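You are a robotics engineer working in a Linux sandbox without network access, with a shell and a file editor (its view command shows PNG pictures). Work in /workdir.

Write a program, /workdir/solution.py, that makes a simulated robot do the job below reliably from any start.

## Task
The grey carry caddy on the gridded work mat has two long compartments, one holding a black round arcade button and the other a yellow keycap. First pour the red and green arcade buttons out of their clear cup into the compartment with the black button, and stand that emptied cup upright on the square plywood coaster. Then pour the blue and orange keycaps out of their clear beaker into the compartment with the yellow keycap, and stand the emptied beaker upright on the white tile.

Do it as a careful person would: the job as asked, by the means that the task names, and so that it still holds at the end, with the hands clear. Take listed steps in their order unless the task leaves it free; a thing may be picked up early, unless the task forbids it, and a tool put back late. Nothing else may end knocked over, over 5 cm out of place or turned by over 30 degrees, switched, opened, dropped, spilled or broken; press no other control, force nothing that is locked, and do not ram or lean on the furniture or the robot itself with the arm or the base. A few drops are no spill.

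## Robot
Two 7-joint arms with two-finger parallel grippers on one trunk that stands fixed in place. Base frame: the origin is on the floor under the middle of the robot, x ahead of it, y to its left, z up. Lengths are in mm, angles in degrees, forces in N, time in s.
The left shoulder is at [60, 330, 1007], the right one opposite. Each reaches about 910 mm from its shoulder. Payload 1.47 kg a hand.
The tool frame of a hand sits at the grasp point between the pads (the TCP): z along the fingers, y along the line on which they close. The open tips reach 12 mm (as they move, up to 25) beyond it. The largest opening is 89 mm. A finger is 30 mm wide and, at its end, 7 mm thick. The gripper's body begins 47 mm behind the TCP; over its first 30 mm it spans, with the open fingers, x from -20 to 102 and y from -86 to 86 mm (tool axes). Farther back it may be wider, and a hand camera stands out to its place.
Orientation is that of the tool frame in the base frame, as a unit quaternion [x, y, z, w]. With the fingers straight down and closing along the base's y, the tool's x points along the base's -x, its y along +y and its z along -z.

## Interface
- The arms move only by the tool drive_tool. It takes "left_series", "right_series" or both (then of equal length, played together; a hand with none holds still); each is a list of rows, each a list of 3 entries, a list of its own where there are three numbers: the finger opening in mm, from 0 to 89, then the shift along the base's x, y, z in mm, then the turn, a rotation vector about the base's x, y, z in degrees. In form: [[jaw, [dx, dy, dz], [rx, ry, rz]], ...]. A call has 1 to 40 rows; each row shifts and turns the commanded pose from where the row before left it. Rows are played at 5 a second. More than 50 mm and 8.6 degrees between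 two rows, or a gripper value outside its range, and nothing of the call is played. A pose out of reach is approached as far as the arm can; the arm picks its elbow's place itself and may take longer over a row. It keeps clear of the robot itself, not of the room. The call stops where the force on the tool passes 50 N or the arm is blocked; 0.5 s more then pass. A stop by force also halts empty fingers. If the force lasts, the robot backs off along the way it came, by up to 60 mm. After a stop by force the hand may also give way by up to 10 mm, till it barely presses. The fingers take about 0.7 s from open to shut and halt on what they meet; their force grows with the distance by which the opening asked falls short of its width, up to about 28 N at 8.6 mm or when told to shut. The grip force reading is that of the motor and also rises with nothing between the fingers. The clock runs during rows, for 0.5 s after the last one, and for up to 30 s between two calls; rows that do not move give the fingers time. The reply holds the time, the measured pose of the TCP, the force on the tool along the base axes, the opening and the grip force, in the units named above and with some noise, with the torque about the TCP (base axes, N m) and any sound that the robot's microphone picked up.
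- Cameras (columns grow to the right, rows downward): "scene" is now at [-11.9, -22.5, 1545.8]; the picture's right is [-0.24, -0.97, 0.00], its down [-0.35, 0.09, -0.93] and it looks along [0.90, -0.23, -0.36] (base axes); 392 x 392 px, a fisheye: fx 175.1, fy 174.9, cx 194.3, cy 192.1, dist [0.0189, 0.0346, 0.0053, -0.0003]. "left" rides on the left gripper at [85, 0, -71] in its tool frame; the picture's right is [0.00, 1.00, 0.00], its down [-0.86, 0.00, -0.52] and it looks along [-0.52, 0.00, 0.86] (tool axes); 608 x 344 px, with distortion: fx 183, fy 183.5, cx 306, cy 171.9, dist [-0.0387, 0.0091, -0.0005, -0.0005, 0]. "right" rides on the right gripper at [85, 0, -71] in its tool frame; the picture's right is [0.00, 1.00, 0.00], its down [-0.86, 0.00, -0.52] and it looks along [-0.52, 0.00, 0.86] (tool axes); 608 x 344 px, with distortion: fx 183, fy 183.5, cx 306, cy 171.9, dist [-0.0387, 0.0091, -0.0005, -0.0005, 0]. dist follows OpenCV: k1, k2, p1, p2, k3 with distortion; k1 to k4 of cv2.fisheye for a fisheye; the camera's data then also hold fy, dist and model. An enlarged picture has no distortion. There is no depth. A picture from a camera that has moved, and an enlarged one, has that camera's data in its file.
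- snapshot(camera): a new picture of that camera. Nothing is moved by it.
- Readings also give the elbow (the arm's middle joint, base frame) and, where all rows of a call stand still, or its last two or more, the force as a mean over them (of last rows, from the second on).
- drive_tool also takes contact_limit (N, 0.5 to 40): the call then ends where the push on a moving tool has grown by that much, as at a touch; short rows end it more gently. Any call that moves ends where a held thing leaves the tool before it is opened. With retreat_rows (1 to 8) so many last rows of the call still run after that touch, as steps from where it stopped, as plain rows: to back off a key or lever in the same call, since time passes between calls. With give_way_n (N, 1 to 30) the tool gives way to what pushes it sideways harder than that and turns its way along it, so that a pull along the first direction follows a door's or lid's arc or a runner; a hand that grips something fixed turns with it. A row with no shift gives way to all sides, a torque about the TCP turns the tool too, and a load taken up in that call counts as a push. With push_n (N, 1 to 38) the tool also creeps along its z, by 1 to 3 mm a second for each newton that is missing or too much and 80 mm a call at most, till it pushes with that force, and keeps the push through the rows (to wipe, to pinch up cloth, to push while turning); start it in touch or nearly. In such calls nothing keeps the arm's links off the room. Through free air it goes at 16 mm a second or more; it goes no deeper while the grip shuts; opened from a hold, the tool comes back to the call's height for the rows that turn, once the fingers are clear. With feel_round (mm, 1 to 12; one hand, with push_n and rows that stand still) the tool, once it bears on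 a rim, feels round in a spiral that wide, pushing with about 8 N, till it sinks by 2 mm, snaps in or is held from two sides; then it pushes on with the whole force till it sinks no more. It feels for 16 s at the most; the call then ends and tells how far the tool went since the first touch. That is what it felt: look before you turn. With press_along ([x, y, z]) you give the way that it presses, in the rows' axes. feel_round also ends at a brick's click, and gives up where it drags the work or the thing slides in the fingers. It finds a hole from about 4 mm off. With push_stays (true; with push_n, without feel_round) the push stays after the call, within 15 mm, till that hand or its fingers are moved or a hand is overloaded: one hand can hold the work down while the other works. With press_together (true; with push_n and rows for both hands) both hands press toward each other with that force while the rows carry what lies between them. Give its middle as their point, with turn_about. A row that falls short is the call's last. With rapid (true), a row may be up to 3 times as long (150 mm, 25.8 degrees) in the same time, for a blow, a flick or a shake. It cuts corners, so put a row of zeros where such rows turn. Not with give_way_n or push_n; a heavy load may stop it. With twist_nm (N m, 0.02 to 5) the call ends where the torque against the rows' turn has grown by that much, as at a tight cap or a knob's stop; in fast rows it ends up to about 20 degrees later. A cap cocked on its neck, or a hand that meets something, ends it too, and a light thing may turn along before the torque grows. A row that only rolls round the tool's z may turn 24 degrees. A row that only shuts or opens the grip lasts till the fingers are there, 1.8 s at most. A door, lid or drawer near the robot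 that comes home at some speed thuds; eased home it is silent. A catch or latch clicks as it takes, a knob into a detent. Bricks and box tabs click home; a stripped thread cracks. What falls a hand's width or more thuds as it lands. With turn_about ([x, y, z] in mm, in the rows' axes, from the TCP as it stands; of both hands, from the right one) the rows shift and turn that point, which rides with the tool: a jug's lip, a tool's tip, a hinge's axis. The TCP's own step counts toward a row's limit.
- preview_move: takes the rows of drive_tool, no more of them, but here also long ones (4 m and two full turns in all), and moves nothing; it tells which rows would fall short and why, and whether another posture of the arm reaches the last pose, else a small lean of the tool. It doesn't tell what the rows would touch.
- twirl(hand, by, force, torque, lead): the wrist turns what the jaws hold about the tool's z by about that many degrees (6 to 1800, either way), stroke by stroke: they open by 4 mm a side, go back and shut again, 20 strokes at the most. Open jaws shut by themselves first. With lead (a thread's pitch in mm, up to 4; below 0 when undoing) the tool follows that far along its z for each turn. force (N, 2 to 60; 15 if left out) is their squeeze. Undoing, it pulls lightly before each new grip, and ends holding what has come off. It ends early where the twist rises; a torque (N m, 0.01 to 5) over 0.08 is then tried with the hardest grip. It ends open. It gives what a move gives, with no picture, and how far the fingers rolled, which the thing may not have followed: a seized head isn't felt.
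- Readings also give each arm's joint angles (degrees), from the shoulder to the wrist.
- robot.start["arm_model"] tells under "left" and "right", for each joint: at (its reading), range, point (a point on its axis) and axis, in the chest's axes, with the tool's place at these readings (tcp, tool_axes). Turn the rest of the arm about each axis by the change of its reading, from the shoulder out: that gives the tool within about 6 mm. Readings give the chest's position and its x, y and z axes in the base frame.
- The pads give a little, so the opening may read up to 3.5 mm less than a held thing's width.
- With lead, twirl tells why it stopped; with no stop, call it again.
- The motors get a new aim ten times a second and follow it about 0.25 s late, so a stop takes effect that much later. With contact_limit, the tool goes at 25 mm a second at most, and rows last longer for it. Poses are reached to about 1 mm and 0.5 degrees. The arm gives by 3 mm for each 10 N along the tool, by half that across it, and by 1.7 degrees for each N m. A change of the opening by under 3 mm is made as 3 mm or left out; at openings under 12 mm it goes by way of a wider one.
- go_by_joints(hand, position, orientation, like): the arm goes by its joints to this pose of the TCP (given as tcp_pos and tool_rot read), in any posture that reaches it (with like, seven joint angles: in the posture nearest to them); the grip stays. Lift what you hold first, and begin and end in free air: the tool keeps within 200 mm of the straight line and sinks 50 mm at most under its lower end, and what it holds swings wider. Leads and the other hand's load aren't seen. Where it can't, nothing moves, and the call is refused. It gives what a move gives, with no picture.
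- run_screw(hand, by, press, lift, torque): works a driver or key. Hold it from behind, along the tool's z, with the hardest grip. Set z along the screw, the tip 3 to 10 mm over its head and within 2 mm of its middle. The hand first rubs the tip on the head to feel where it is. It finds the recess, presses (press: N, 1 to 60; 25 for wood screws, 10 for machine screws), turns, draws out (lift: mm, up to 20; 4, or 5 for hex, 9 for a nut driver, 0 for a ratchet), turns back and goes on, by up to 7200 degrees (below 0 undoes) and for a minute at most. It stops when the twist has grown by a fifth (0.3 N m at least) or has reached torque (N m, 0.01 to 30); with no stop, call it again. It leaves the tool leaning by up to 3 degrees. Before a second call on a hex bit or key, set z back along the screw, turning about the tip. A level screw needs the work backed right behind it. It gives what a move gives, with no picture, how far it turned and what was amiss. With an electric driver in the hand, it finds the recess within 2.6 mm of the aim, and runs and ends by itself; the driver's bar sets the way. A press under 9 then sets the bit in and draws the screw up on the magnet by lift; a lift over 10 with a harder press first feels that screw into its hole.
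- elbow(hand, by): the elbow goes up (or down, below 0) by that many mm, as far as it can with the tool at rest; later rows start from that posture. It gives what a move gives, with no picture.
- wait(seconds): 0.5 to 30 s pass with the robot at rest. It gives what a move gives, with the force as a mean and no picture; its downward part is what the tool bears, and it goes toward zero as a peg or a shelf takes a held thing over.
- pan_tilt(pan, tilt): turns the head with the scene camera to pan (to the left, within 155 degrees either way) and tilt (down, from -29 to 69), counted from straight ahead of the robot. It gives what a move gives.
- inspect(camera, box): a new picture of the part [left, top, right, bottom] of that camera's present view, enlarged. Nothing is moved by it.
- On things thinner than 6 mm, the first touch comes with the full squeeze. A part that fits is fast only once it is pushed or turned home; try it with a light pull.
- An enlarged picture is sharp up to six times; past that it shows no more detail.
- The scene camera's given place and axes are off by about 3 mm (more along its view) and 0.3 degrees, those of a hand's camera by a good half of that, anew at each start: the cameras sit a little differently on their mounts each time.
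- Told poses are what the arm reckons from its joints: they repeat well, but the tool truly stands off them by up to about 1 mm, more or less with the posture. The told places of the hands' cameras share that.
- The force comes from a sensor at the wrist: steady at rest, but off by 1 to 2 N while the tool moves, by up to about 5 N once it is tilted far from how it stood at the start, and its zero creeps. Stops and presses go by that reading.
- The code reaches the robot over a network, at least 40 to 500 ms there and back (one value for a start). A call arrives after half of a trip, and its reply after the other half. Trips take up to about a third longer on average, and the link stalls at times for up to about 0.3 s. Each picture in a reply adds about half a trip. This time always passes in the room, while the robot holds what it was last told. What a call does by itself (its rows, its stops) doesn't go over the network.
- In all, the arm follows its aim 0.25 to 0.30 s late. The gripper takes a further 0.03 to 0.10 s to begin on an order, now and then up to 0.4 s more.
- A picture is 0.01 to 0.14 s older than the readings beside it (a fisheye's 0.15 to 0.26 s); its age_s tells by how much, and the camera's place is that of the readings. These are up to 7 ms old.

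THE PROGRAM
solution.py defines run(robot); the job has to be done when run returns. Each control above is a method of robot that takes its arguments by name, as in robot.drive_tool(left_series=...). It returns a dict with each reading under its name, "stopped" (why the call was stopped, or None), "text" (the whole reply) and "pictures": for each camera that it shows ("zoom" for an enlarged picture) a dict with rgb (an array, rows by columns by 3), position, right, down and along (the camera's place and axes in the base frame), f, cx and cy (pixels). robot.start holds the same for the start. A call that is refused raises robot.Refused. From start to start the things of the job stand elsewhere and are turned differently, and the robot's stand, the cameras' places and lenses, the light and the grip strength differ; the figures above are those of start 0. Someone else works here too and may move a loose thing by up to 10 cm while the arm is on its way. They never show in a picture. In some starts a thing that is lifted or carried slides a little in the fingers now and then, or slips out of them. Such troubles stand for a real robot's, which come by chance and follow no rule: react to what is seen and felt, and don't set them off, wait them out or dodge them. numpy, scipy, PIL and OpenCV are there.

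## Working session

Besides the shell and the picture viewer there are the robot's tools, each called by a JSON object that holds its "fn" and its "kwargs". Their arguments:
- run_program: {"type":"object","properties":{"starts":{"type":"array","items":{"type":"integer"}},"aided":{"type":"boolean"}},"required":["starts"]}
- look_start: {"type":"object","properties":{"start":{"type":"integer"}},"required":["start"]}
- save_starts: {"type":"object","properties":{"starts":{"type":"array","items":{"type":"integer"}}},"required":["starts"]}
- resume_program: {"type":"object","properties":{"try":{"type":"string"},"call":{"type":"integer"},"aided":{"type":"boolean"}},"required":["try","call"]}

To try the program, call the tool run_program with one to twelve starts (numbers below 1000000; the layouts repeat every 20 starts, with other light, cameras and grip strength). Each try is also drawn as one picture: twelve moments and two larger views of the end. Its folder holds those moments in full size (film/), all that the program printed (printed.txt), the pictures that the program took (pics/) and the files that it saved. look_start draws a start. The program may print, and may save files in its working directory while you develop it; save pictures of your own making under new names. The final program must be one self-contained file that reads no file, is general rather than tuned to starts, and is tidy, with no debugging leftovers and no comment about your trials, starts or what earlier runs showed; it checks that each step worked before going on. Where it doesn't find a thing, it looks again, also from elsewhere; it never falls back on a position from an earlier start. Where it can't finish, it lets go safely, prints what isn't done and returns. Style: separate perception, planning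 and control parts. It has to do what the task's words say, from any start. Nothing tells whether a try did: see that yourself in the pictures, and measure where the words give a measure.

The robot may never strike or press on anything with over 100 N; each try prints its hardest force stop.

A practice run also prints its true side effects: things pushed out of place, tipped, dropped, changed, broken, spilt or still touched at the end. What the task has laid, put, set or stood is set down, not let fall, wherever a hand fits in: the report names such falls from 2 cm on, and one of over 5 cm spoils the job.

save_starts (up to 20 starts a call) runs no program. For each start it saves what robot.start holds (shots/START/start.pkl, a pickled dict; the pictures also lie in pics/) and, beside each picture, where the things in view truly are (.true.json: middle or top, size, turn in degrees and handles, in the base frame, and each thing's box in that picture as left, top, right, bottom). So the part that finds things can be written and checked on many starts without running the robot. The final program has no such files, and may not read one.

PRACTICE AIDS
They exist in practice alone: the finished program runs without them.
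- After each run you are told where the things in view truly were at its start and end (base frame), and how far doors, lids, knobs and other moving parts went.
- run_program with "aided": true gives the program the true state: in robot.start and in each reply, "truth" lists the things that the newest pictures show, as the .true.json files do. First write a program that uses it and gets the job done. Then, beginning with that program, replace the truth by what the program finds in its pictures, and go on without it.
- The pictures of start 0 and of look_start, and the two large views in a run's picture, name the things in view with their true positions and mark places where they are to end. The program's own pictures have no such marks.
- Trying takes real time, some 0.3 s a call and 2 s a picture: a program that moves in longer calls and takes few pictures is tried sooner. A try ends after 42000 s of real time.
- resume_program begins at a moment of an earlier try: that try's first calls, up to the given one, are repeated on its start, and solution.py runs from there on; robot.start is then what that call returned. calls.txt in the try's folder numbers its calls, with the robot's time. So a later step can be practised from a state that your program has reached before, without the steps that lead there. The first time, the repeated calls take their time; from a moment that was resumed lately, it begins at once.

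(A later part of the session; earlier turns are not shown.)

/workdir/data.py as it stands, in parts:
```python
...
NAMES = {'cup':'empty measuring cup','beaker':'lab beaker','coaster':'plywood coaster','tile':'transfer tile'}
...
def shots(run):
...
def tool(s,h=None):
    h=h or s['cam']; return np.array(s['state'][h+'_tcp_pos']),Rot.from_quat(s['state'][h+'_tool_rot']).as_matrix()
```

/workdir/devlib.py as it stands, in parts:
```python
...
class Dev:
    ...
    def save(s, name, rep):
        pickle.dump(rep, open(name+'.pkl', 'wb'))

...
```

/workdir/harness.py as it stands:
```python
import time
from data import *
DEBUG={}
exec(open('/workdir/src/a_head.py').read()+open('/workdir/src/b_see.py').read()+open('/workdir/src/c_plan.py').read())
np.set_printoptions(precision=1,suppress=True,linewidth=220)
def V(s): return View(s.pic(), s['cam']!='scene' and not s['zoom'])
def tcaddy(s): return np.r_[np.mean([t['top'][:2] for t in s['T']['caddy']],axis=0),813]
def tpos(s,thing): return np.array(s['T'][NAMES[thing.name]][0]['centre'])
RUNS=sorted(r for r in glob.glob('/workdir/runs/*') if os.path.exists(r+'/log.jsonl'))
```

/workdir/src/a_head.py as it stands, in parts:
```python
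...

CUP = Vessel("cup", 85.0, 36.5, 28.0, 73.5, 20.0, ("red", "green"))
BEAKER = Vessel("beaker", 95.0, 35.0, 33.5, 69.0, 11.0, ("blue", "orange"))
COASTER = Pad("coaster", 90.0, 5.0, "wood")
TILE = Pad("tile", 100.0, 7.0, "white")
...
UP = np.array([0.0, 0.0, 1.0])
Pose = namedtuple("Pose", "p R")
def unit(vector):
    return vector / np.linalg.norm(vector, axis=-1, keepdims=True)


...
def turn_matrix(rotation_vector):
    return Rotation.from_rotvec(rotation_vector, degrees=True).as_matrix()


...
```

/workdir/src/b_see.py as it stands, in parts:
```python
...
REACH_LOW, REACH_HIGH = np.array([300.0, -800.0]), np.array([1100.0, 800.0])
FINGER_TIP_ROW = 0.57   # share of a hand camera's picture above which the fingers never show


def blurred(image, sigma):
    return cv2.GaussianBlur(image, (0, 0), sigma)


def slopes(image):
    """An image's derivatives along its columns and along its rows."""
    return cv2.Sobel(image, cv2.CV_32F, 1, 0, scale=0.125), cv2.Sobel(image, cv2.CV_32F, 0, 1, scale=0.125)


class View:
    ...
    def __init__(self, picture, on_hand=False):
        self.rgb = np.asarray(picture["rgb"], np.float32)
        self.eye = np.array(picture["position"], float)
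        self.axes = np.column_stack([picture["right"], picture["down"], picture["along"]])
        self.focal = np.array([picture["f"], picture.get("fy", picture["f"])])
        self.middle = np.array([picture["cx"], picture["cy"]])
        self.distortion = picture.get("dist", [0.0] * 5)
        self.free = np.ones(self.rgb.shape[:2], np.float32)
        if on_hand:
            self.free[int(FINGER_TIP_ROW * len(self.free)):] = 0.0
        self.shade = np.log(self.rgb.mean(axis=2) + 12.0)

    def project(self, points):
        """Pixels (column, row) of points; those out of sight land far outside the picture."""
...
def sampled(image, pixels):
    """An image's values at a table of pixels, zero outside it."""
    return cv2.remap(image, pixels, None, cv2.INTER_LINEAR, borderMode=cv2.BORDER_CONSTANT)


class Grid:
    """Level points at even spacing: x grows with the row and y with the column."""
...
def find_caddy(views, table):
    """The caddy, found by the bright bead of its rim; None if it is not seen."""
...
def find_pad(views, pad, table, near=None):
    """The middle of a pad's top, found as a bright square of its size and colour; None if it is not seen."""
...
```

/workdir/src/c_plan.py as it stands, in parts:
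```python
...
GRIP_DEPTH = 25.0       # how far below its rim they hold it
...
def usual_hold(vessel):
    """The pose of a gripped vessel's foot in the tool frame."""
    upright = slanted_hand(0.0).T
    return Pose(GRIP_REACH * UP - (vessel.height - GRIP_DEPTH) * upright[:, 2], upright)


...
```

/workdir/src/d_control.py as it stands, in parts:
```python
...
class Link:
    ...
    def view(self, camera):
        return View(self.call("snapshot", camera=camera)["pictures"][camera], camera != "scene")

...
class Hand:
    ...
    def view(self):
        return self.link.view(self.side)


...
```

```bash
cd /workdir; cat >> src/b_see.py <<'E'


# ---- the loose pieces

HUES = {"red": (356.0, 14.0), "green": (130.0, 35.0), "blue": (230.0, 18.0),
        "orange": (16.0, 11.0), "yellow": (48.0, 12.0)}


def colour_share(view, colour):
    """For each pixel, from 0 to 1: how clearly it has the colour."""
    hue, saturation, value = cv2.split(cv2.cvtColor(blurred(view.rgb, 0.7), cv2.COLOR_RGB2HSV))
    middle, width = HUES[colour]
    off = np.abs((hue - middle + 180.0) % 360.0 - 180.0)
    least = 0.2 if colour in ("red", "green") else 0.36
    return (np.clip(2.5 * (1.0 - off / width) + 0.5, 0.0, 1.0) * np.clip((saturation - least) / 0.12, 0.0, 1.0)
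            * np.clip((value - 35.0) / 25.0, 0.0, 1.0))


def contents_evidence(view, vessel, grid):
    """For each place of the vessel's foot, from 0 to 1: how clearly its pieces show in it."""
    size = int(2 * (vessel.foot - 6.0) / grid.step) | 1
    disc = cv2.getStructuringElement(cv2.MORPH_ELLIPSE, (size, size))
    pixels = view.project(grid.points + vessel.piece_height * UP)
    evidence = []
    for colour in vessel.contents:
        share = sampled(colour_share(view, colour) * view.free, pixels)
        spots = blurred(share, 4.0 / grid.step) - 1.5 * blurred(share, 22.0 / grid.step)
        evidence.append(cv2.dilate(np.clip(spots / 0.3, 0.0, 1.0), disc))
    return np.mean(evidence, axis=0)


# ---- the vessels


def edge_field(view, sigma):
    """Edge strength from 0 to 1, as the cosine and sine of twice the direction across the edge."""
    across, down = slopes(blurred(np.log(view.rgb + 30.0), 0.6))
    xx, yy, xy = (blurred(product.mean(axis=2), sigma) for product in (across * across, down * down, across * down))
    energy = xx + yy + 1e-9
    strength = np.sqrt(energy) / (np.sqrt(energy) + 0.025)
    return np.stack([xx - yy, 2 * xy], axis=-1) * (strength / energy)[..., None]


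def vessel_outline(vessel, feet, axes, eye):
    """Points and directions of the lines that a vessel shows to an eye: its flanks, rim and foot."""
    feet, axes = np.broadcast_arrays(feet[:, None], axes[:, None])
    eye_height = np.sum((eye - feet) * axes, axis=-1, keepdims=True)
    sideways = eye - feet - eye_height * axes
    front = unit(sideways)
    beside = np.cross(axes, front)
    flare = (vessel.rim - vessel.foot) / vessel.height
    cos = np.clip((vessel.foot + flare * eye_height) / np.linalg.norm(sideways, axis=-1, keepdims=True), -1.0, 1.0)
    heights = np.linspace(0.06, 0.94, 14)[:, None] * vessel.height
    lines = []
    for side in (-1.0, 1.0):
        out = cos * front + side * np.sqrt(1.0 - cos * cos) * beside
        lines.append((feet + heights * axes + (vessel.foot + flare * heights) * out, axes + flare * out))
    for height, radius, angle in ((vessel.height, vessel.rim, np.linspace(-np.pi, np.pi, 28, endpoint=False)),
                                  (0.5, vessel.foot, np.linspace(-1.1, 1.1, 16))):
        cos, sin = np.cos(angle)[:, None], np.sin(angle)[:, None]
        lines.append((feet + height * axes + radius * (cos * front + sin * beside), cos * beside - sin * front))
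    lines = [np.broadcast_arrays(*line) for line in lines]
    return tuple(np.concatenate(part, axis=1) for part in zip(*lines))


def outline_scores(view, field, vessel, feet, axes=UP[None]):
    """For each pose of the vessel: how well the picture's edges follow its outline."""
    points, directions = vessel_outline(vessel, feet, axes, view.eye)
    pixels = view.project(points)
    x, y = np.moveaxis(view.project(points + 0.5 * directions) - pixels, -1, 0)
    edges = sampled(field, pixels)
    return (((y * y - x * x) * edges[..., 0] - 2 * x * y * edges[..., 1]) / (x * x + y * y + 1e-9)).mean(axis=1)


def lattice(*ranges):
    return np.stack(np.meshgrid(*ranges, indexing="ij"), axis=-1).reshape(-1, len(ranges))


def span(reach, step):
    return np.arange(-reach, reach + step / 2, step)


def find_vessel(views, vessel, level, near=None, filled=True):
    """The middle of a standing vessel's foot, by its outline and the pieces in it; None if it is not seen."""
    grid = Grid(level, 3.0, near, 150.0)
    contents = np.mean([contents_evidence(view, vessel, grid) for view in views], axis=0) if filled else 1.0
    contents = np.broadcast_to(contents, grid.points.shape[:2])
    likely = contents >= 0.6 * contents.max()
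    feet = grid.points[likely][:20000]
    scores = np.mean([outline_scores(view, edge_field(view, 1.5), vessel, feet) for view in views], axis=0)
    best = np.argmax(scores + 0.3 * contents[likely][:20000])
    evidence = contents[likely][best]
    feet = feet[best] + lattice(span(8.0, 1.0), span(8.0, 1.0), span(4.0, 2.0))
    scores = np.mean([outline_scores(view, edge_field(view, 0.8), vessel, feet) for view in views], axis=0)
    DEBUG['score'] = (round(float(evidence), 2), round(float(scores.max()), 2)); DEBUG['z'] = feet[scores.argmax(), 2] - level
    return np.append(feet[scores.argmax(), :2], level)
E
cat > /tmp/t3.py <<'E'
import sys; sys.path.insert(0,'/workdir')
from harness import *
for r in RUNS:
    S=shots(r); N={s['n']:s for s in S}; t0=time.time()
    for v,ns in ((CUP,(9,11,13,37)),(BEAKER,(47,49,51,75))):
        o=[]
        f=find_vessel([V(s) for s in S[:3]],v,813.); o+=[f[:2]-tpos(S[2],v)[:2],DEBUG['score']]
        for n in ns:
            s=N[n]; t=tpos(s,v); lev=round(t[2]-v.height/2)
            f=find_vessel([V(s)],v,lev,t+[21,-13,0],n not in(37,75)); p,R=tool(s)
            e=f-t; a=unit(R[:,2]*[1,1,0]); o+=['|',np.array([e@a,e@R[:,1],DEBUG['z']]),DEBUG['score']]
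        print(r[14:].ljust(12),v.name[0],*o,f'{time.time()-t0:.1f}')
E
python3 /tmp/t3.py
```

```text
007_start7   c [ 0. -3.] (0.67, 0.38) | [ 0.5 -1.1 -2. ] (1.0, 0.55) | [ 0.9 -0.4 -2. ] (0.98, 0.45) | [-2.2 -0.1 -2. ] (0.5, 0.47) | [-1.4 -1.6  0. ] (1.0, 0.44) 0.9
007_start7   b [ 1. -1.] (0.59, 0.33) | [ 2.2 -0.5  0. ] (1.0, 0.49) | [ 3.6 -0.6  0. ] (1.0, 0.56) | [2.8 0.  0. ] (1.0, 0.56) | [-0.7  0.8  0. ] (1.0, 0.5) 1.7
008_start10  c [ 1. -1.] (0.36, 0.34) | [ 1.8 -0.9  2. ] (1.0, 0.57) | [-1.8 -1.5  4. ] (1.0, 0.6) | [ 0.4 -1.2  4. ] (0.37, 0.49) | [ 0.  -2.1  4. ] (1.0, 0.49) 0.7
008_start10  b [ 5. -4.] (0.67, 0.17) | [ 5.   0.4 -2. ] (1.0, 0.42) | [ 5.   0.8 -2. ] (1.0, 0.49) | [ 2.9  1.3 -2. ] (1.0, 0.56) | [ 5.4  2.6 -4. ] (1.0, 0.39) 1.6
008_start11  c [-1.  0.] (0.67, 0.37) | [ 3.2 -0.  -2. ] (0.95, 0.43) | [1.3 0.7 0. ] (0.87, 0.4) | [ 1.9 -0.6  0. ] (0.53, 0.45) | [0.1 0.9 0. ] (1.0, 0.41) 0.7
008_start11  b [-1. -3.] (0.54, 0.28) | [ 0.3 -3.1  2. ] (1.0, 0.53) | [ 2.5 -3.2  2. ] (1.0, 0.57) | [ 0.9 -1.9  2. ] (1.0, 0.63) | [-0.2 -1.5  0. ] (1.0, 0.44) 1.4
008_start13  c [-1. -2.] (0.5, 0.47) | [ 4.7 -1.9 -2. ] (1.0, 0.52) | [ 3.6 -0.3 -2. ] (1.0, 0.45) | [ 3.9 -1.4 -2. ] (0.52, 0.46) | [-0.1 -2.4  0. ] (1.0, 0.48) 0.8
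008_start13  b [3. 0.] (0.67, 0.25) | [-1.2  1.5  2. ] (1.0, 0.55) | [-0.4  2.1  2. ] (1.0, 0.61) | [-1.8  2.4  2. ] (1.0, 0.6) | [-1.9  2.4  0. ] (1.0, 0.5) 1.6
008_start14  c [0. 0.] (0.56, 0.42) | [ 1.  -0.2  0. ] (0.51, 0.47) | [3.2 0.1 0. ] (0.52, 0.47) | [3.5 1.1 0. ] (0.5, 0.46) | [2.6 1.  0. ] (1.0, 0.46) 0.8
008_start14  b [ 1. -4.] (0.69, 0.25) | [-3.   0.8  2. ] (1.0, 0.5) | [-0.2  1.6  2. ] (1.0, 0.54) | [0.6 0.6 2. ] (1.0, 0.64) | [-0.8  0.7  0. ] (1.0, 0.46) 1.6
008_start15  c [ 0. -2.] (0.67, 0.39) | [ 2.8  0.2 -2. ] (1.0, 0.58) | [ 1.4  0.  -2. ] (1.0, 0.48) | [-0.8  0.7 -2. ] (0.7, 0.42) | [-3.5 -0.8  0. ] (1.0, 0.46) 0.7
008_start15  b [ 5. -3.] (0.66, 0.18) | [ 8.5 -0.3  0. ] (1.0, 0.44) | [ 5.7 -0.3  0. ] (1.0, 0.52) | [5.  0.3 2. ] (1.0, 0.63) | [2.7 1.5 0. ] (1.0, 0.54) 1.5
008_start16  c [-1.  0.] (0.5, 0.39) | [ 2.2 -0.1 -2. ] (1.0, 0.55) | [ 2.2 -0.1  0. ] (1.0, 0.54) | [ 2.7 -1.   0. ] (0.51, 0.52) | [ 0.8 -0.8  0. ] (1.0, 0.48) 0.8
008_start16  b [-2. -3.] (0.67, 0.25) | [-2.1  0.6  2. ] (1.0, 0.58) | [-1.4  0.3  2. ] (1.0, 0.6) | [-0.7  0.4  2. ] (1.0, 0.62) | [-6.6  1.1  2. ] (1.0, 0.49) 1.5
008_start17  c [-1. -3.] (0.52, 0.39) | [-0.4 -1.  -2. ] (1.0, 0.54) | [-1.7 -1.6 -2. ] (1.0, 0.43) | [-3.5 -0.9 -2. ] (0.32, 0.45) | [-0.5 -1.  -2. ] (1.0, 0.43) 0.7
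008_start17  b [ 3. -5.] (0.83, 0.26) | [ 2.2 -0.6  2. ] (1.0, 0.5) | [ 3.6 -0.4  2. ] (1.0, 0.55) | [2.8 0.2 2. ] (1.0, 0.61) | [0.  0.4 2. ] (1.0, 0.5) 1.6
008_start18  c [-4. -1.] (1.0, 0.41) | [0.7 2.2 0. ] (1.0, 0.54) | [0.7 0.7 0. ] (1.0, 0.49) | [-0.7  0.7  0. ] (0.68, 0.48) | [-4.9  1.1  2. ] (1.0, 0.49) 0.7
008_start18  b [-2. -4.] (0.41, 0.31) | [ 5.8 -2.8  0. ] (1.0, 0.57) | [ 6.3 -3.4  0. ] (1.0, 0.61) | [ 7.2 -2.9  0. ] (0.86, 0.6) | [ 5.9 -2.5 -2. ] (1.0, 0.47) 1.6
008_start19  c [ 0. -1.] (0.67, 0.39) | [0.  0.1 0. ] (1.0, 0.57) | [0.5 0.8 0. ] (1.0, 0.53) | [-3.1  0.8  0. ] (0.77, 0.46) | [ 0.7 -1.3  0. ] (1.0, 0.44) 0.8
008_start19  b [1. 0.] (0.67, 0.29) | [ 4.2 -0.1  0. ] (1.0, 0.53) | [5. 0. 0.] (1.0, 0.57) | [5.6 0.6 0. ] (1.0, 0.6) | [ 2.8  0.  -2. ] (1.0, 0.42) 1.6
008_start20  c [ 3. -2.] (0.63, 0.38) | [ 0.4 -1.6 -2. ] (1.0, 0.58) | [ 0.4 -1.4 -2. ] (1.0, 0.56) | [-2.7 -0.7 -2. ] (0.73, 0.43) | [-4.1 -1.1  0. ] (1.0, 0.45) 0.7
008_start20  b [-2.  1.] (0.67, 0.22) | [1.5 1.3 0. ] (1.0, 0.56) | [0.1 1.4 2. ] (1.0, 0.59) | [0.1 1.4 0. ] (1.0, 0.61) | [-3.7  2.5  0. ] (1.0, 0.46) 1.6
008_start8   c [ 2. -1.] (0.67, 0.42) | [-4.1 -1.7  0. ] (1.0, 0.54) | [-4.9 -1.3  0. ] (1.0, 0.47) | [-3.3 -2.2  0. ] (0.5, 0.43) | [-5.7 -1.   0. ] (1.0, 0.47) 0.7
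008_start8   b [ 2. -1.] (0.5, 0.22) | [4.8 1.7 0. ] (1.0, 0.52) | [2.6 1.5 2. ] (1.0, 0.59) | [4.5 0.3 2. ] (1.0, 0.63) | [0.1 2.3 0. ] (1.0, 0.47) 1.6
008_start9   c [1. 0.] (0.48, 0.42) | [ 2.5 -1.8 -2. ] (1.0, 0.49) | [-0.6 -0.7  0. ] (1.0, 0.49) | [ 2.5 -1.6 -2. ] (0.66, 0.45) | [ 0.5 -1.2  0. ] (1.0, 0.42) 0.9
008_start9   b [8. 0.] (0.62, 0.2) | [ 2.  -1.1  0. ] (1.0, 0.57) | [ 4.2 -0.7  0. ] (1.0, 0.63) | [ 4.2 -0.8  0. ] (1.0, 0.64) | [ 3.4 -1.2 -2. ] (1.0, 0.55) 1.6
```

```bash
cd /workdir; cat >> src/b_see.py <<'E'


def find_hold(view, vessel, hand, hold):
    """The pose of the held vessel in the tool frame, which changes as it slides and swivels in the fingers."""
    usual = usual_hold(vessel)
    grip = usual.p + (vessel.height - GRIP_DEPTH) * usual.R[:, 2]
    change = np.zeros(4)
    for sigma, reaches, steps in ((1.5, (27.0, 2.0, 27.0, 20.0), (3.0, 2.0, 3.0, 2.5)),
                                  (0.8, (3.0, 1.0, 3.0, 3.0), (1.0, 1.0, 1.0, 1.0))):
        changes = change + lattice(*map(span, reaches, steps))
        turns = turn_matrix(changes[:, 3:] * (0.0, 1.0, 0.0))
        feet, axes = grip + changes[:, :3] + turns @ (usual.p - grip), turns @ usual.R[:, 2]
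        scores = outline_scores(view, edge_field(view, sigma), vessel, hand.p + feet @ hand.R.T, axes @ hand.R.T)
        best = np.argmax(scores - 0.002 * np.linalg.norm(feet - hold.p, axis=1))
        change = changes[best]
    DEBUG['score'] = round(float(scores[best]), 2); DEBUG['change'] = change
    return Pose(feet[best], turns[best] @ usual.R)
E
cat > /tmp/t4.py <<'E'
import sys; sys.path.insert(0,'/workdir')
from harness import *
tiles=[]
for r in RUNS:
    S=shots(r); N={s['n']:s for s in S}; t0=time.time()
    for v,ns in ((CUP,(16,22,28,31,33)),(BEAKER,(54,59,66,69,71))):
        o=[]; hold=usual_hold(v)
        for n in ns:
            s=N[n]; t=tpos(s,v); P=Pose(*tool(s)); view=V(s)
            hold=find_hold(view,v,P,hold); ax=P.R@hold.R[:,2]; c=P.p+P.R@hold.p+ax*v.height/2
            e=c-t; a=unit(P.R[:,2]*[1,1,0]); o+=['|',np.round([e@a,e@P.R[:,1],e[2]]).astype(int),f"t{np.degrees(np.arcsin(ax@a)):.0f}/{s['T'][NAMES[v.name]][0]['tilt']}",DEBUG['score']]
            if r[-2:] in('14','19','t8') and n in (16,28,31,54,66,69):
                im=cv2.resize(view.rgb.astype(np.uint8),None,fx=2,fy=2,interpolation=cv2.INTER_CUBIC)
                for p in view.project(vessel_outline(v,(P.p+P.R@hold.p)[None],ax[None],view.eye)[0])[0]: cv2.circle(im,(int(p[0]*2+1),int(p[1]*2+1)),1,(255,0,255),-1)
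                tiles.append(im[140:640,460:760])
        print(r[14:].ljust(12),v.name[0],*o,f'{time.time()-t0:.1f}')
Image.fromarray(np.vstack([np.hstack(tiles[k:k+6]) for k in (0,6,12)])).save('/workdir/view/a.png')
E
python3 /tmp/t4.py
```

```text
007_start7   c | [-2  0 -2] t1/0 0.57 | [-3 -1  0] t2/0 0.53 | [-3 -1  0] t2/0 0.55 | [-3 -2  0] t3/0 0.56 | [-4 -1 -1] t2/0 0.48 1.9
007_start7   b | [ 2  0 -1] t0/0 0.68 | [ 2  1 -1] t0/0 0.63 | [2 0 0] t1/0 0.65 | [3 0 0] t1/0 0.7 | [3 1 0] t2/0 0.66 3.7
008_start10  c | [-4  0  4] t2/0 0.54 | [-4 -3  4] t1/0 0.52 | [-5 -2  5] t5/1 0.52 | [-4 -2  4] t3/3 0.6 | [-3 -1  4] t4/4 0.5 1.8
008_start10  b | [ 4  2 -3] t-1/0 0.65 | [ 2  2 -1] t4/0 0.58 | [ 3  2 -1] t7/0 0.57 | [ 4  1 -3] t0/0 0.64 | [ 4  1 -4] t1/0 0.66 3.4
008_start11  c | [-1  1 -1] t1/0 0.52 | [-1 -1 -1] t1/1 0.53 | [-1  0 -1] t1/1 0.52 | [-2  0 -1] t1/0 0.49 | [ 7 -1 16] t-23/0 0.49 1.8
008_start11  b | [ 1 -1  1] t2/0 0.66 | [ 0 -2  1] t1/0 0.63 | [ 1 -2  1] t1/0 0.62 | [ 1 -2  1] t0/0 0.72 | [ 0 -2  1] t-0/0 0.72 3.5
008_start13  c | [-14  -2   6] t-21/0 0.56 | [-2 -1 -1] t3/0 0.53 | [-1 -2 -1] t3/0 0.52 | [-16  -3   5] t-21/0 0.55 | [-4 -4 12] t-22/0 0.51 1.6
008_start13  b | [-2  2  2] t0/0 0.67 | [0 3 2] t2/0 0.64 | [-1  2  2] t1/1 0.63 | [-1  3  2] t-0/1 0.67 | [-2  3  1] t-0/0 0.68 3.3
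008_start14  c | [1 0 0] t1/0 0.53 | [ 0 -1  0] t1/1 0.51 | [ 1 -1 -1] t3/4 0.47 | [-2  2  1] t-22/7 0.53 | [ 4 -1  5] t-23/7 0.53 1.8
008_start14  b | [0 1 0] t2/0 0.68 | [1 1 1] t0/1 0.64 | [0 1 0] t-8/8 0.58 | [ 0 -1  0] t-7/7 0.65 | [0 0 1] t-7/8 0.6 3.6
008_start15  c | [-2  0 -1] t-0/1 0.55 | [-2  0 -1] t0/1 0.52 | [-3 -1 -2] t1/1 0.51 | [-2 -1 -1] t2/1 0.53 | [-2 -1 -1] t0/0 0.48 1.7
008_start15  b | [5 0 0] t1/0 0.7 | [6 0 0] t5/0 0.61 | [5 0 0] t5/1 0.61 | [ 5  0 -1] t3/1 0.69 | [ 4 -1  1] t-0/1 0.64 3.4
008_start16  c | [ 0  0 -2] t1/3 0.57 | [ 0  0 -1] t2/2 0.51 | [-1 -2 -1] t6/4 0.53 | [-13   1   3] t-23/6 0.54 | [-1  2  9] t-23/7 0.49 1.7
008_start16  b | [-2  1  1] t1/1 0.71 | [-1  1  1] t0/2 0.63 | [-2  1  0] t0/2 0.64 | [-1  0  1] t0/4 0.67 | [-2  1  1] t-2/4 0.67 3.3
008_start17  c | [-4 -2 -2] t0/0 0.54 | [-4 -1 -1] t2/0 0.51 | [-5 -2 -2] t3/0 0.5 | [-4 -1 -1] t3/0 0.47 | [-6  0  9] t-22/0 0.45 1.6
008_start17  b | [2 0 1] t-0/0 0.67 | [2 0 1] t-0/0 0.64 | [2 0 1] t0/0 0.63 | [2 0 2] t1/0 0.7 | [2 1 2] t-0/0 0.72 3.4
008_start18  c | [-4  2  0] t0/0 0.56 | [-4  1  0] t5/2 0.53 | [-3  2  0] t3/4 0.47 | [-3  2 -1] t2/4 0.53 | [ 0  1 11] t-23/4 0.53 1.9
008_start18  b | [ 5 -2  0] t1/0 0.68 | [ 5 -3  1] t1/0 0.66 | [ 6 -3  0] t-1/2 0.63 | [ 5 -2  0] t-2/3 0.63 | [ 6 -2  0] t-3/3 0.66 3.6
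008_start19  c | [-3  1  0] t-0/0 0.54 | [-3 -1  0] t0/0 0.52 | [-4  0  0] t-1/2 0.5 | [-4  0  0] t-3/3 0.5 | [-1 -1  2] t-3/3 0.45 1.9
008_start19  b | [4 0 0] t0/0 0.71 | [ 5 -1  0] t-0/2 0.61 | [3 0 0] t-5/5 0.6 | [3 0 0] t-8/7 0.61 | [ 3  0 -2] t-7/7 0.58 3.9
008_start20  c | [-5 -1 -1] t0/0 0.52 | [-4 -2 -2] t0/1 0.56 | [-5 -2 -2] t-0/0 0.55 | [-4 -1 -2] t0/1 0.52 | [-1 -2  0] t1/0 0.44 1.8
008_start20  b | [1 1 0] t1/0 0.66 | [1 1 0] t1/0 0.61 | [0 2 0] t2/1 0.61 | [2 1 0] t0/0 0.69 | [1 1 0] t0/0 0.71 3.4
008_start8   c | [-7 -1  0] t-0/1 0.52 | [-7 -3  0] t2/1 0.49 | [-7 -2  1] t2/1 0.49 | [-6 -1  1] t2/0 0.48 | [-7 -2 -1] t1/1 0.41 1.7
008_start8   b | [3 2 1] t1/0 0.69 | [3 2 1] t1/0 0.65 | [3 2 1] t2/0 0.65 | [2 1 1] t-0/0 0.68 | [1 2 0] t1/0 0.66 3.6
008_start9   c | [ 0  0 -1] t1/0 0.48 | [-1 -2 -1] t1/0 0.51 | [-3 -2  0] t5/0 0.48 | [-1 -2 -1] t1/0 0.53 | [ 5 -1 16] t-22/0 0.49 1.9
008_start9   b | [ 3 -1 -1] t1/0 0.71 | [ 4 -1 -1] t1/0 0.64 | [ 4  0 -1] t2/1 0.65 | [ 4 -1 -1] t2/0 0.72 | [ 4 -1 -1] t3/0 0.68 3.7
```

View /workdir/view/a.png

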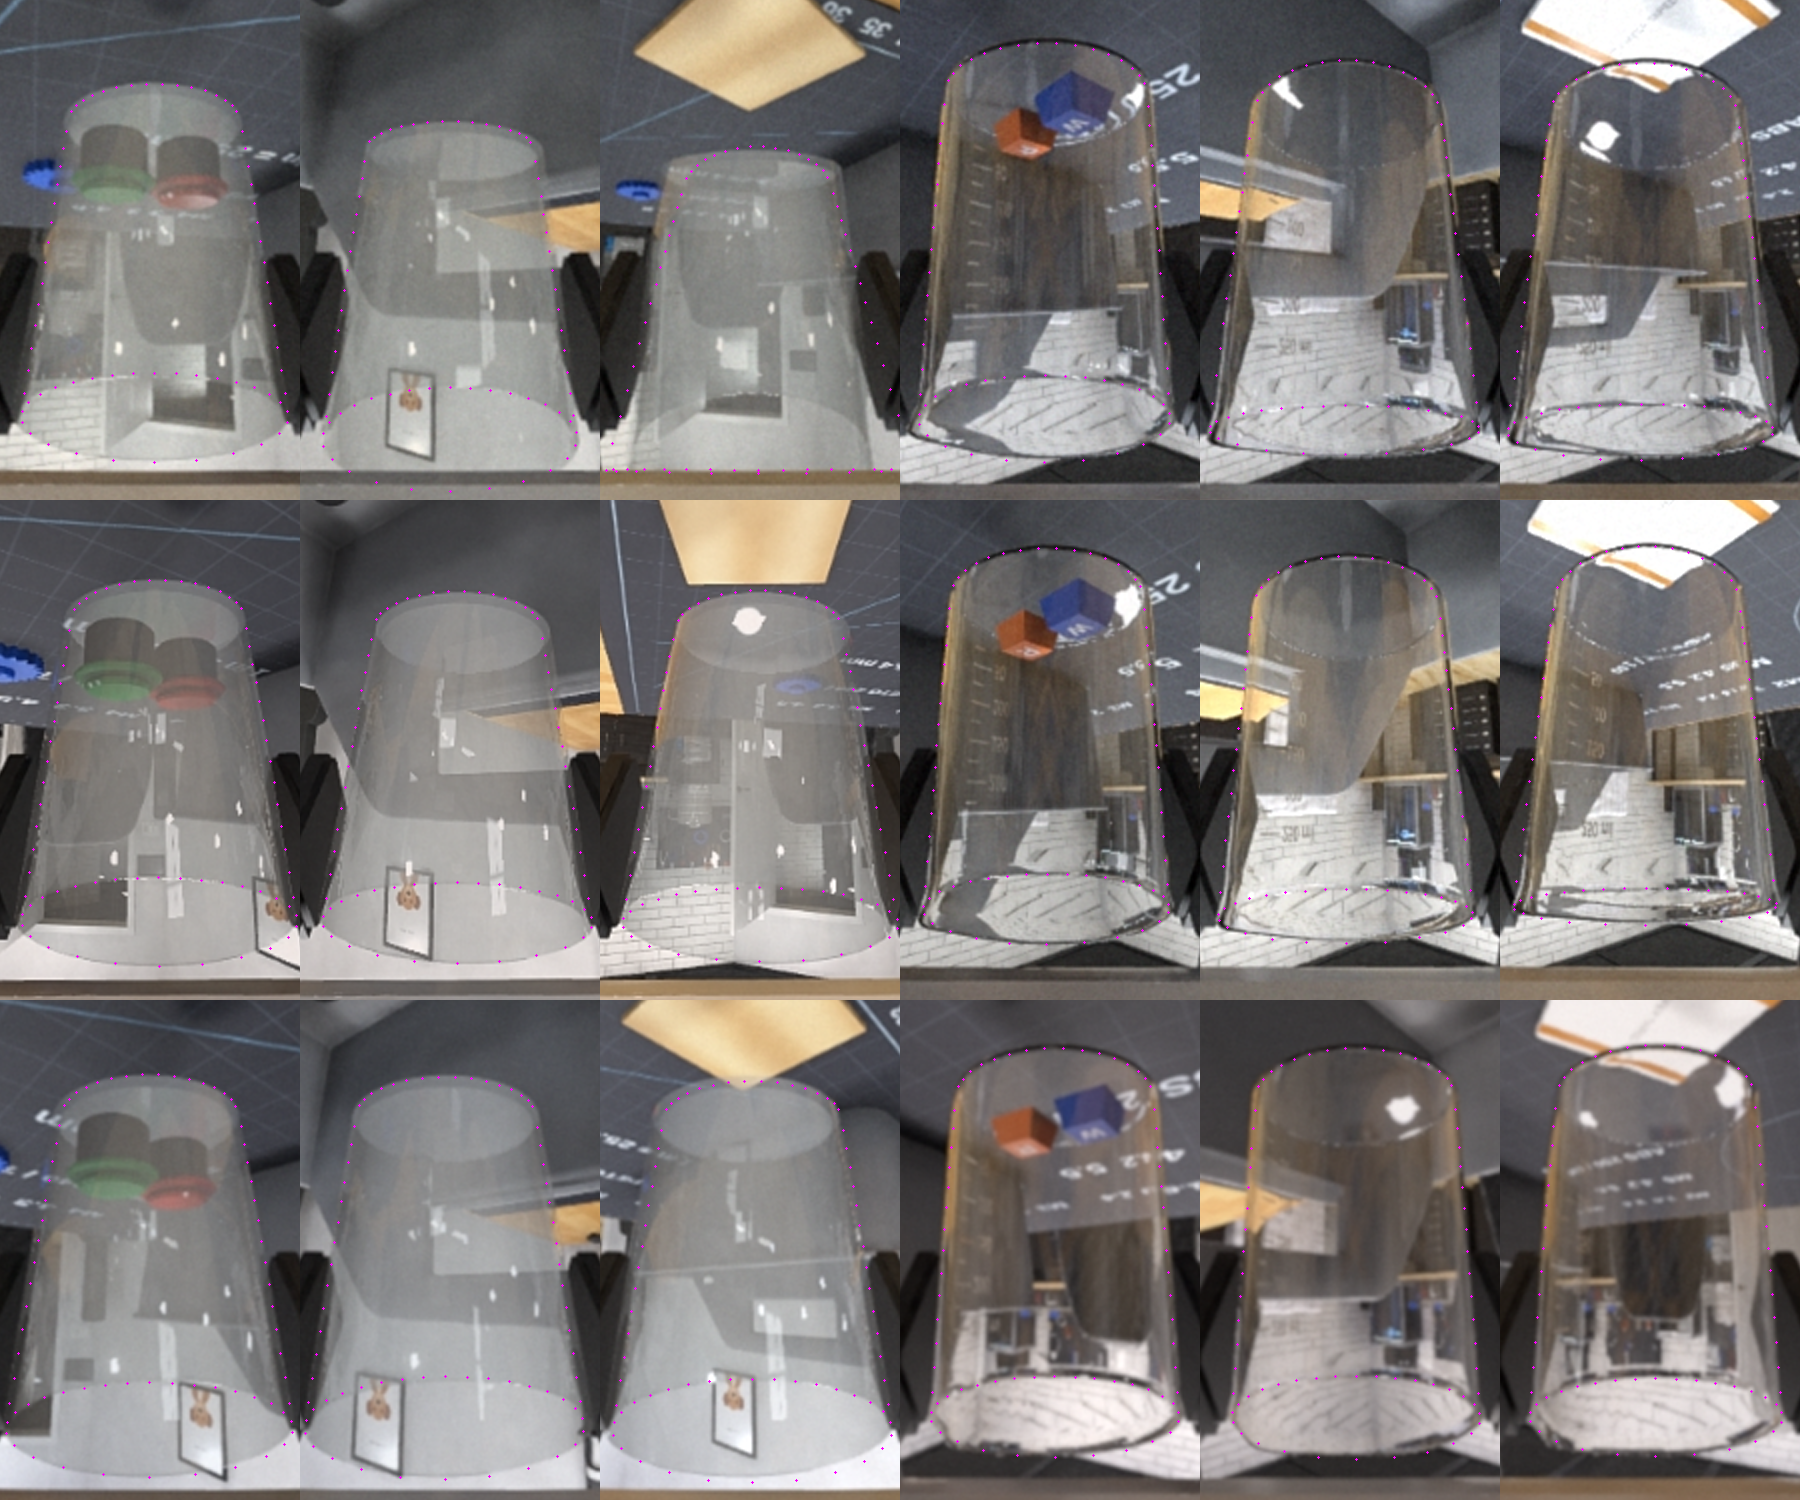

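```bash
cd /workdir; python3 - <<'E'
s=open('src/b_see.py').read()
s=s.replace('''FINGER_TIP_ROW = 0.57   # share of a hand camera's picture above which the fingers never show
''','''FINGER_ROW, PALM_ROW = 0.57, 0.86   # shares of a hand camera's picture above the fingers and above the palm
''')
s=s.replace('''        self.free = np.ones(self.rgb.shape[:2], np.float32)
        if on_hand:
            self.free[int(FINGER_TIP_ROW * len(self.free)):] = 0.0
''','''        rows = np.linspace(0.0, 1.0, len(self.rgb))[:, None] * np.full(self.rgb.shape[1], on_hand)
        self.free, self.off_palm = (rows < FINGER_ROW).astype(np.float32), (rows < PALM_ROW).astype(np.float32)
''')
s=s.replace("(strength / energy)[..., None]","(view.off_palm * strength / energy)[..., None]")
s=s.replace("(0.5, vessel.foot, np.linspace(-1.1, 1.1, 16))):","(0.5, vessel.foot, np.linspace(-1.1, 1.1, 16)),\n                                  (3.0, vessel.foot - 2.0, np.pi + np.linspace(-1.1, 1.1, 10))):")
s=s.replace("best = np.argmax(scores - 0.002 * np.linalg.norm(feet - hold.p, axis=1))","best = np.argmax(scores - 0.002 * np.linalg.norm(feet - hold.p, axis=1) - 0.2 * np.linalg.norm(axes - hold.R[:, 2], axis=1))")
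open('src/b_see.py','w').write(s)
E
cat > /tmp/t5.py <<'E'
import sys; sys.path.insert(0,'/workdir')
from harness import *
D={CUP:[],BEAKER:[]}
for r in RUNS:
    N={s['n']:s for s in shots(r)}
    for v,ns in ((CUP,(9,11,13)),(BEAKER,(47,49,51))):
        for n in ns:
            view=V(N[n]); D[v].append((view,edge_field(view,0.8),tpos(N[n],v)*[1,1,0]+[0,0,813],unit(tool(N[n])[1][:,2]*[1,1,0])))
L=lattice(span(9,1.),span(9,1.),span(4,1.))
for v,opts in ((CUP,[(36.5,28,85),(37,28.5,85),(37,29,85),(37.5,28.5,85),(37.5,29,85),(37.5,29,86),(37,28,85),(38,29,87)]),(BEAKER,[(35,33.5,95),(34.5,33.5,95),(34,33.5,95),(34,33,94),(34.5,33,94),(35,33,94),(34.5,34,94),(34.5,32.5,93)])):
    for rim,foot,h in opts:
        w=v._replace(rim=rim,foot=foot,height=h); o=[]
        for view,f,t,a in D[v]:
            sc=outline_scores(view,f,w,t+L); e=L[sc.argmax()]; o.append([100*sc.max(),e@a,*e])
        print(v.name,rim,foot,h,np.mean(o,0),np.std(o,0))
E
python3 /tmp/t5.py
```

```text
cup 36.5 28 85 [43.3  0.3  0.6 -0.4  0.4] [5.1 2.1 1.7 1.6 1.5]
cup 37 28.5 85 [43.2  1.5  1.5  0.2  0.3] [5.1 2.2 1.8 1.5 1.5]
cup 37 29 85 [42.7  2.3  2.3  0.6  0.3] [4.9 2.1 1.7 1.5 1.4]
cup 37.5 28.5 85 [43.3  2.1  2.1  0.4  0.1] [5.1 2.3 1.9 1.5 1.5]
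cup 37.5 29 85 [43.   2.6  2.6  0.6  0.2] [4.9 2.1 1.7 1.6 1.5]
cup 37.5 29 86 [43.2  3.6  3.4  1.2 -0.8] [5.  2.3 2.  1.7 1.7]
cup 37 28 85 [43.6  0.8  0.9 -0.1  0.3] [5.2 2.1 1.7 1.5 1.5]
cup 38 29 87 [43.5  4.9  4.5  1.9 -1.8] [5.1 2.2 1.9 1.7 1.8]
beaker 35 33.5 95 [51.4  2.4  1.8 -1.6 -0.1] [4.4 2.5 1.9 2.3 1.3]
beaker 34.5 33.5 95 [51.5  2.2  1.7 -1.4 -0.2] [4.6 2.4 1.7 2.3 1.3]
beaker 34 33.5 95 [51.3  1.9  1.4 -1.2 -0.1] [4.8 2.3 1.6 2.2 1.2]
beaker 34 33 94 [51.5  0.2  0.2 -0.1  1. ] [4.7 2.5 1.7 2.3 1.3]
beaker 34.5 33 94 [51.5  0.6  0.6 -0.3  0.9] [4.4 2.4 1.7 2.3 1.3]
beaker 35 33 94 [51.1  1.   0.8 -0.6  0.8] [4.3 2.3 1.7 2.2 1.2]
beaker 34.5 34 94 [50.9  1.8  1.5 -1.   0.8] [4.4 2.3 1.7 2.2 1.3]
beaker 34.5 32.5 93 [51.3 -1.  -0.6  0.7  1.9] [4.3 2.5 1.6 2.4 1.3]
```

```bash
cd /workdir; python3 - <<'E'
s=open('src/a_head.py').read()
s=s.replace('85.0, 36.5, 28.0, 73.5','85.0, 37.0, 28.0, 73.5').replace('95.0, 35.0, 33.5, 69.0','95.0, 34.5, 33.0, 69.0')
open('src/a_head.py','w').write(s)
E
python3 /tmp/t4.py | cut -c1-170
cat > /tmp/t6.py <<'E'
import sys; sys.path.insert(0,'/workdir')
from harness import *
for r in RUNS:
    S=shots(r); N={s['n']:s for s in S}; o=[]
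    for pad,ns in ((COASTER,(31,33,37)),(TILE,(69,71,75))):
        for n in ns:
            s=N[n]; t=tpos(s,pad); p=find_pad([V(s)],pad,813.,t+[30,40,0]); a=unit(tool(s)[1][:,2]*[1,1,0])
            o+=[np.round([(p-t)@a,(p-t)@tool(s)[1][:,1]]).astype(int),DEBUG['score'][0]]
    for ns in ((20,21),(58,60)):
        c=find_caddy([V(N[n]) for n in ns],813.); o+=['|',c.centre[:2]-tcaddy(S[2])[:2],c.yaw,round(DEBUG['score'],2)]
    print(r[14:].ljust(12),*o)
E
python3 /tmp/t6.py
```

```text
007_start7   c | [-2  0 -2] t-0/0 0.43 | [-3 -1  0] t1/0 0.39 | [-2 -1  0] t1/0 0.46 | [-2 -3 -1] t1/0 0.49 | [-4 -1 -1] t2/0 0.43 2.0
007_start7   b | [ 1  0 -1] t-0/0 0.63 | [ 2  1 -1] t1/0 0.58 | [ 2  0 -1] t0/0 0.58 | [ 2  0 -1] t1/0 0.66 | [ 1  1 -1] t1/0 0.64 3.7
008_start10  c | [-3  0  4] t1/0 0.41 | [-5 -2  5] t2/0 0.38 | [-5 -2  5] t3/1 0.45 | [-5 -2  4] t4/3 0.47 | [-4 -1  4] t5/4 0.38 2.0
008_start10  b | [ 2  2 -3] t-0/0 0.61 | [ 2  2 -1] t3/0 0.53 | [ 4  1 -4] t3/0 0.53 | [ 3  1 -3] t1/0 0.61 | [ 3  1 -3] t1/0 0.64 3.9
008_start11  c | [-2  0 -1] t-0/0 0.38 | [-1 -1 -1] t0/1 0.39 | [ 0  0 -2] t0/1 0.43 | [ 0 -1 -1] t1/0 0.43 | [-1  0 -2] t-1/0 0.38 1.9
008_start11  b | [ 1 -1  0] t-0/0 0.57 | [ 0 -2  1] t2/0 0.53 | [ 1 -2  1] t1/0 0.51 | [-1 -2  1] t0/0 0.61 | [-1 -2  1] t0/0 0.64 3.7
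008_start13  c | [ 1 -1 -1] t-0/0 0.42 | [ 1  0 -2] t0/0 0.43 | [ 0 -2 -2] t-0/0 0.48 | [ 1 -1 -2] t-0/0 0.48 | [ 4 -2 -1] t1/0 0.42 2.0
008_start13  b | [-3  2  1] t-1/0 0.59 | [-2  3  2] t1/0 0.54 | [-2  2  2] t1/1 0.52 | [-2  3  2] t-0/1 0.6 | [-2  3  1] t-0/0 0.59 4.1
008_start14  c | [ 1  0 -1] t-0/0 0.39 | [ 0 -1 -1] t-1/1 0.39 | [ 0 -1 -1] t4/4 0.39 | [ 2  0 -1] t5/7 0.48 | [ 3  0 -1] t5/7 0.39 2.2
008_start14  b | [-1  1  0] t-0/0 0.6 | [0 1 1] t1/1 0.54 | [0 1 0] t-7/8 0.49 | [-1  0 -1] t-9/7 0.58 | [-1  0  0] t-8/8 0.51 4.3
008_start15  c | [-2  0 -1] t-1/1 0.45 | [-1 -1 -1] t-1/1 0.45 | [-1 -2 -2] t-0/1 0.46 | [-3  0 -1] t-0/1 0.47 | [-2  0 -1] t-1/0 0.44 2.3
008_start15  b | [4 0 0] t-0/0 0.65 | [ 5 -1  0] t2/0 0.53 | [ 4 -1  1] t2/1 0.54 | [ 4  0 -1] t1/1 0.67 | [ 3 -1  0] t0/1 0.62 4.3
008_start16  c | [ 0  0 -2] t1/3 0.44 | [-1 -1 -1] t2/2 0.38 | [ 1 -1 -1] t3/4 0.44 | [ 3 -3 -2] t5/6 0.42 | [1 1 0] t5/7 0.36 2.0
008_start16  b | [-3  1  1] t1/1 0.64 | [-2  1  0] t-1/2 0.56 | [-2  1  0] t0/2 0.56 | [-2  0  1] t-1/4 0.63 | [-1  0  1] t-3/4 0.61 4.0
008_start17  c | [-3 -2 -2] t-1/0 0.42 | [-2 -3 -2] t-1/0 0.37 | [-3 -1 -2] t0/0 0.44 | [-3 -1 -1] t1/0 0.41 | [-3  0 -2] t-0/0 0.36 2.2
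008_start17  b | [0 0 2] t1/0 0.58 | [0 0 1] t1/0 0.55 | [1 0 2] t1/0 0.53 | [1 0 2] t0/0 0.62 | [0 1 2] t-1/0 0.63 4.3
008_start18  c | [-4  2  1] t1/0 0.45 | [-4  1  0] t5/2 0.4 | [-3  0  0] t3/4 0.4 | [-3  2 -1] t2/4 0.48 | [ 0  3 -2] t4/4 0.38 2.1
008_start18  b | [ 5 -3  0] t2/0 0.65 | [ 3 -3  0] t0/0 0.61 | [ 4 -3  0] t-2/2 0.58 | [ 4 -2  0] t-2/3 0.6 | [ 4 -2 -1] t-3/3 0.62 4.3
008_start19  c | [-3  1  0] t-0/0 0.43 | [-3  1  0] t0/0 0.4 | [-4  1  0] t-2/2 0.43 | [-4  0  0] t-3/3 0.44 | [-1 -1  1] t-1/3 0.38 1.9
008_start19  b | [3 0 0] t0/0 0.65 | [ 4 -1  0] t-1/2 0.57 | [3 0 0] t-4/5 0.56 | [ 2  0 -1] t-7/7 0.58 | [ 1  0 -2] t-7/7 0.56 4.1
008_start20  c | [-4 -1 -2] t-0/0 0.43 | [-4 -2 -2] t-0/1 0.46 | [-4 -2 -2] t-1/0 0.53 | [-3 -1 -2] t0/1 0.48 | [-1 -2  0] t1/0 0.4 2.1
008_start20  b | [1 2 0] t0/0 0.61 | [ 0  2 -1] t0/0 0.56 | [-1  2 -1] t-1/1 0.56 | [1 1 0] t-0/0 0.62 | [1 1 0] t-0/0 0.66 4.0
008_start8   c | [-6 -1 -1] t-2/1 0.44 | [-7 -2  1] t-0/1 0.37 | [-7 -1  1] t0/1 0.41 | [-5 -1  1] t1/0 0.44 | [-8 -2  0] t1/1 0.34 2.1
008_start8   b | [ 3  1 -1] t-0/0 0.62 | [1 2 0] t0/0 0.57 | [1 2 1] t0/0 0.57 | [1 1 0] t-1/0 0.6 | [ 1  3 -1] t-1/0 0.59 4.3
008_start9   c | [ 0  0 -1] t-0/0 0.41 | [-1 -2 -1] t1/0 0.43 | [-1 -2 -1] t-0/0 0.44 | [-1 -2 -1] t-0/0 0.49 | [-1 -1 -1] t0/0 0.38 2.3
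008_start9   b | [ 3 -1 -1] t1/0 0.68 | [ 3 -1 -1] t1/0 0.61 | [ 3  0 -1] t1/1 0.62 | [ 3 -1 -1] t1/0 0.7 | [ 1 -1 -1] t1/0 0.66 4.3
007_start7   [-3 -2] 0.75 [-4  0] 0.58 [-4 -2] 0.44 [-2 -2] 0.72 [-1 -1] 0.61 [-5 -2] 0.71 | [-2.   0.5] 0.0 0.86 | [ 0.  -1.5] 0.0 1.01
008_start10  [ 1 -2] 0.66 [ 0 -2] 0.47 [-43   7] 0.25 [-1 -1] 0.73 [-2  1] 0.6 [-5 -1] 0.69 | [-4.   1.5] 0.0 0.62 | [0.  1.5] 0.0 0.74
008_start11  [0 0] 0.74 [0 0] 0.62 [0 0] 0.55 [-1 -4] 0.69 [ 0 -3] 0.64 [-3 -3] 0.69 | [10.  -2.5] 0.0 0.66 | [ 4.  -2.5] -0.5 0.81
008_start13  [-1 -2] 0.72 [-2 -2] 0.54 [-3 -1] 0.34 [-4  1] 0.69 [-2  1] 0.63 [-4  0] 0.71 | [-2.   0.5] 0.5 0.95 | [-2.   0.5] 0.5 0.91
008_start14  [ 2 -1] 0.75 [0 0] 0.67 [ 2 -1] 0.35 [-3 -1] 0.76 [-3 -1] 0.68 [-5 -1] 0.75 | [ 4.  -0.5] 0.0 0.64 | [ 2.  -0.5] 0.0 1.01
008_start15  [-2 -1] 0.76 [-2 -1] 0.54 [-3  0] 0.32 [ 3 -1] 0.74 [2 0] 0.69 [ 1 -1] 0.74 | [1.  0.5] 0.0 0.88 | [ 1.  -1.5] -0.5 0.92
008_start16  [-1 -1] 0.73 [-1 -1] 0.62 [-31  18] 0.25 [-4 -1] 0.66 [-2  0] 0.56 [-5  0] 0.7 | [-2.   3.5] 0.5 0.8 | [0.  1.5] 0.5 1.0
008_start17  [-4 -3] 0.61 [-4 -3] 0.44 [-42  35] 0.22 [ 0 -1] 0.67 [ 0 -1] 0.6 [ 0 -2] 0.69 | [ 2.  -2.5] 0.0 0.8 | [ 0.  -2.5] 0.0 0.98
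008_start18  [-1  1] 0.75 [-2  0] 0.63 [-1  1] 0.47 [ 0 -4] 0.7 [ 0 -4] 0.67 [ 0 -4] 0.71 | [-4.  -1.5] 0.0 1.02 | [-2.  -1.5] -0.5 0.91
008_start19  [-1 -1] 0.77 [-2 -1] 0.6 [-1 -1] 0.4 [-1 -1] 0.74 [-1 -1] 0.64 [-2 -2] 0.72 | [-2.   1.5] 0.0 0.65 | [ 2.  -0.5] 0.0 0.9
008_start20  [-4 -1] 0.68 [-5 -2] 0.46 [-37 163] 0.25 [-2  0] 0.69 [-2 -1] 0.64 [-3  0] 0.72 | [13.  -1.5] 0.5 0.47 | [13.  -1.5] 0.0 0.52
008_start8   [-5 -2] 0.75 [-5 -2] 0.54 [-7 -2] 0.37 [-1  0] 0.69 [-1  0] 0.64 [-2  0] 0.67 | [ 8.  -0.5] 0.0 0.78 | [ 8.  -0.5] 0.0 0.72
008_start9   [-2 -1] 0.71 [-1 -1] 0.52 [-41  26] 0.24 [-2 -3] 0.69 [-1 -2] 0.6 [-4 -2] 0.68 | [4.  2.5] 0.0 0.79 | [2.  0.5] 0.0 0.78
```

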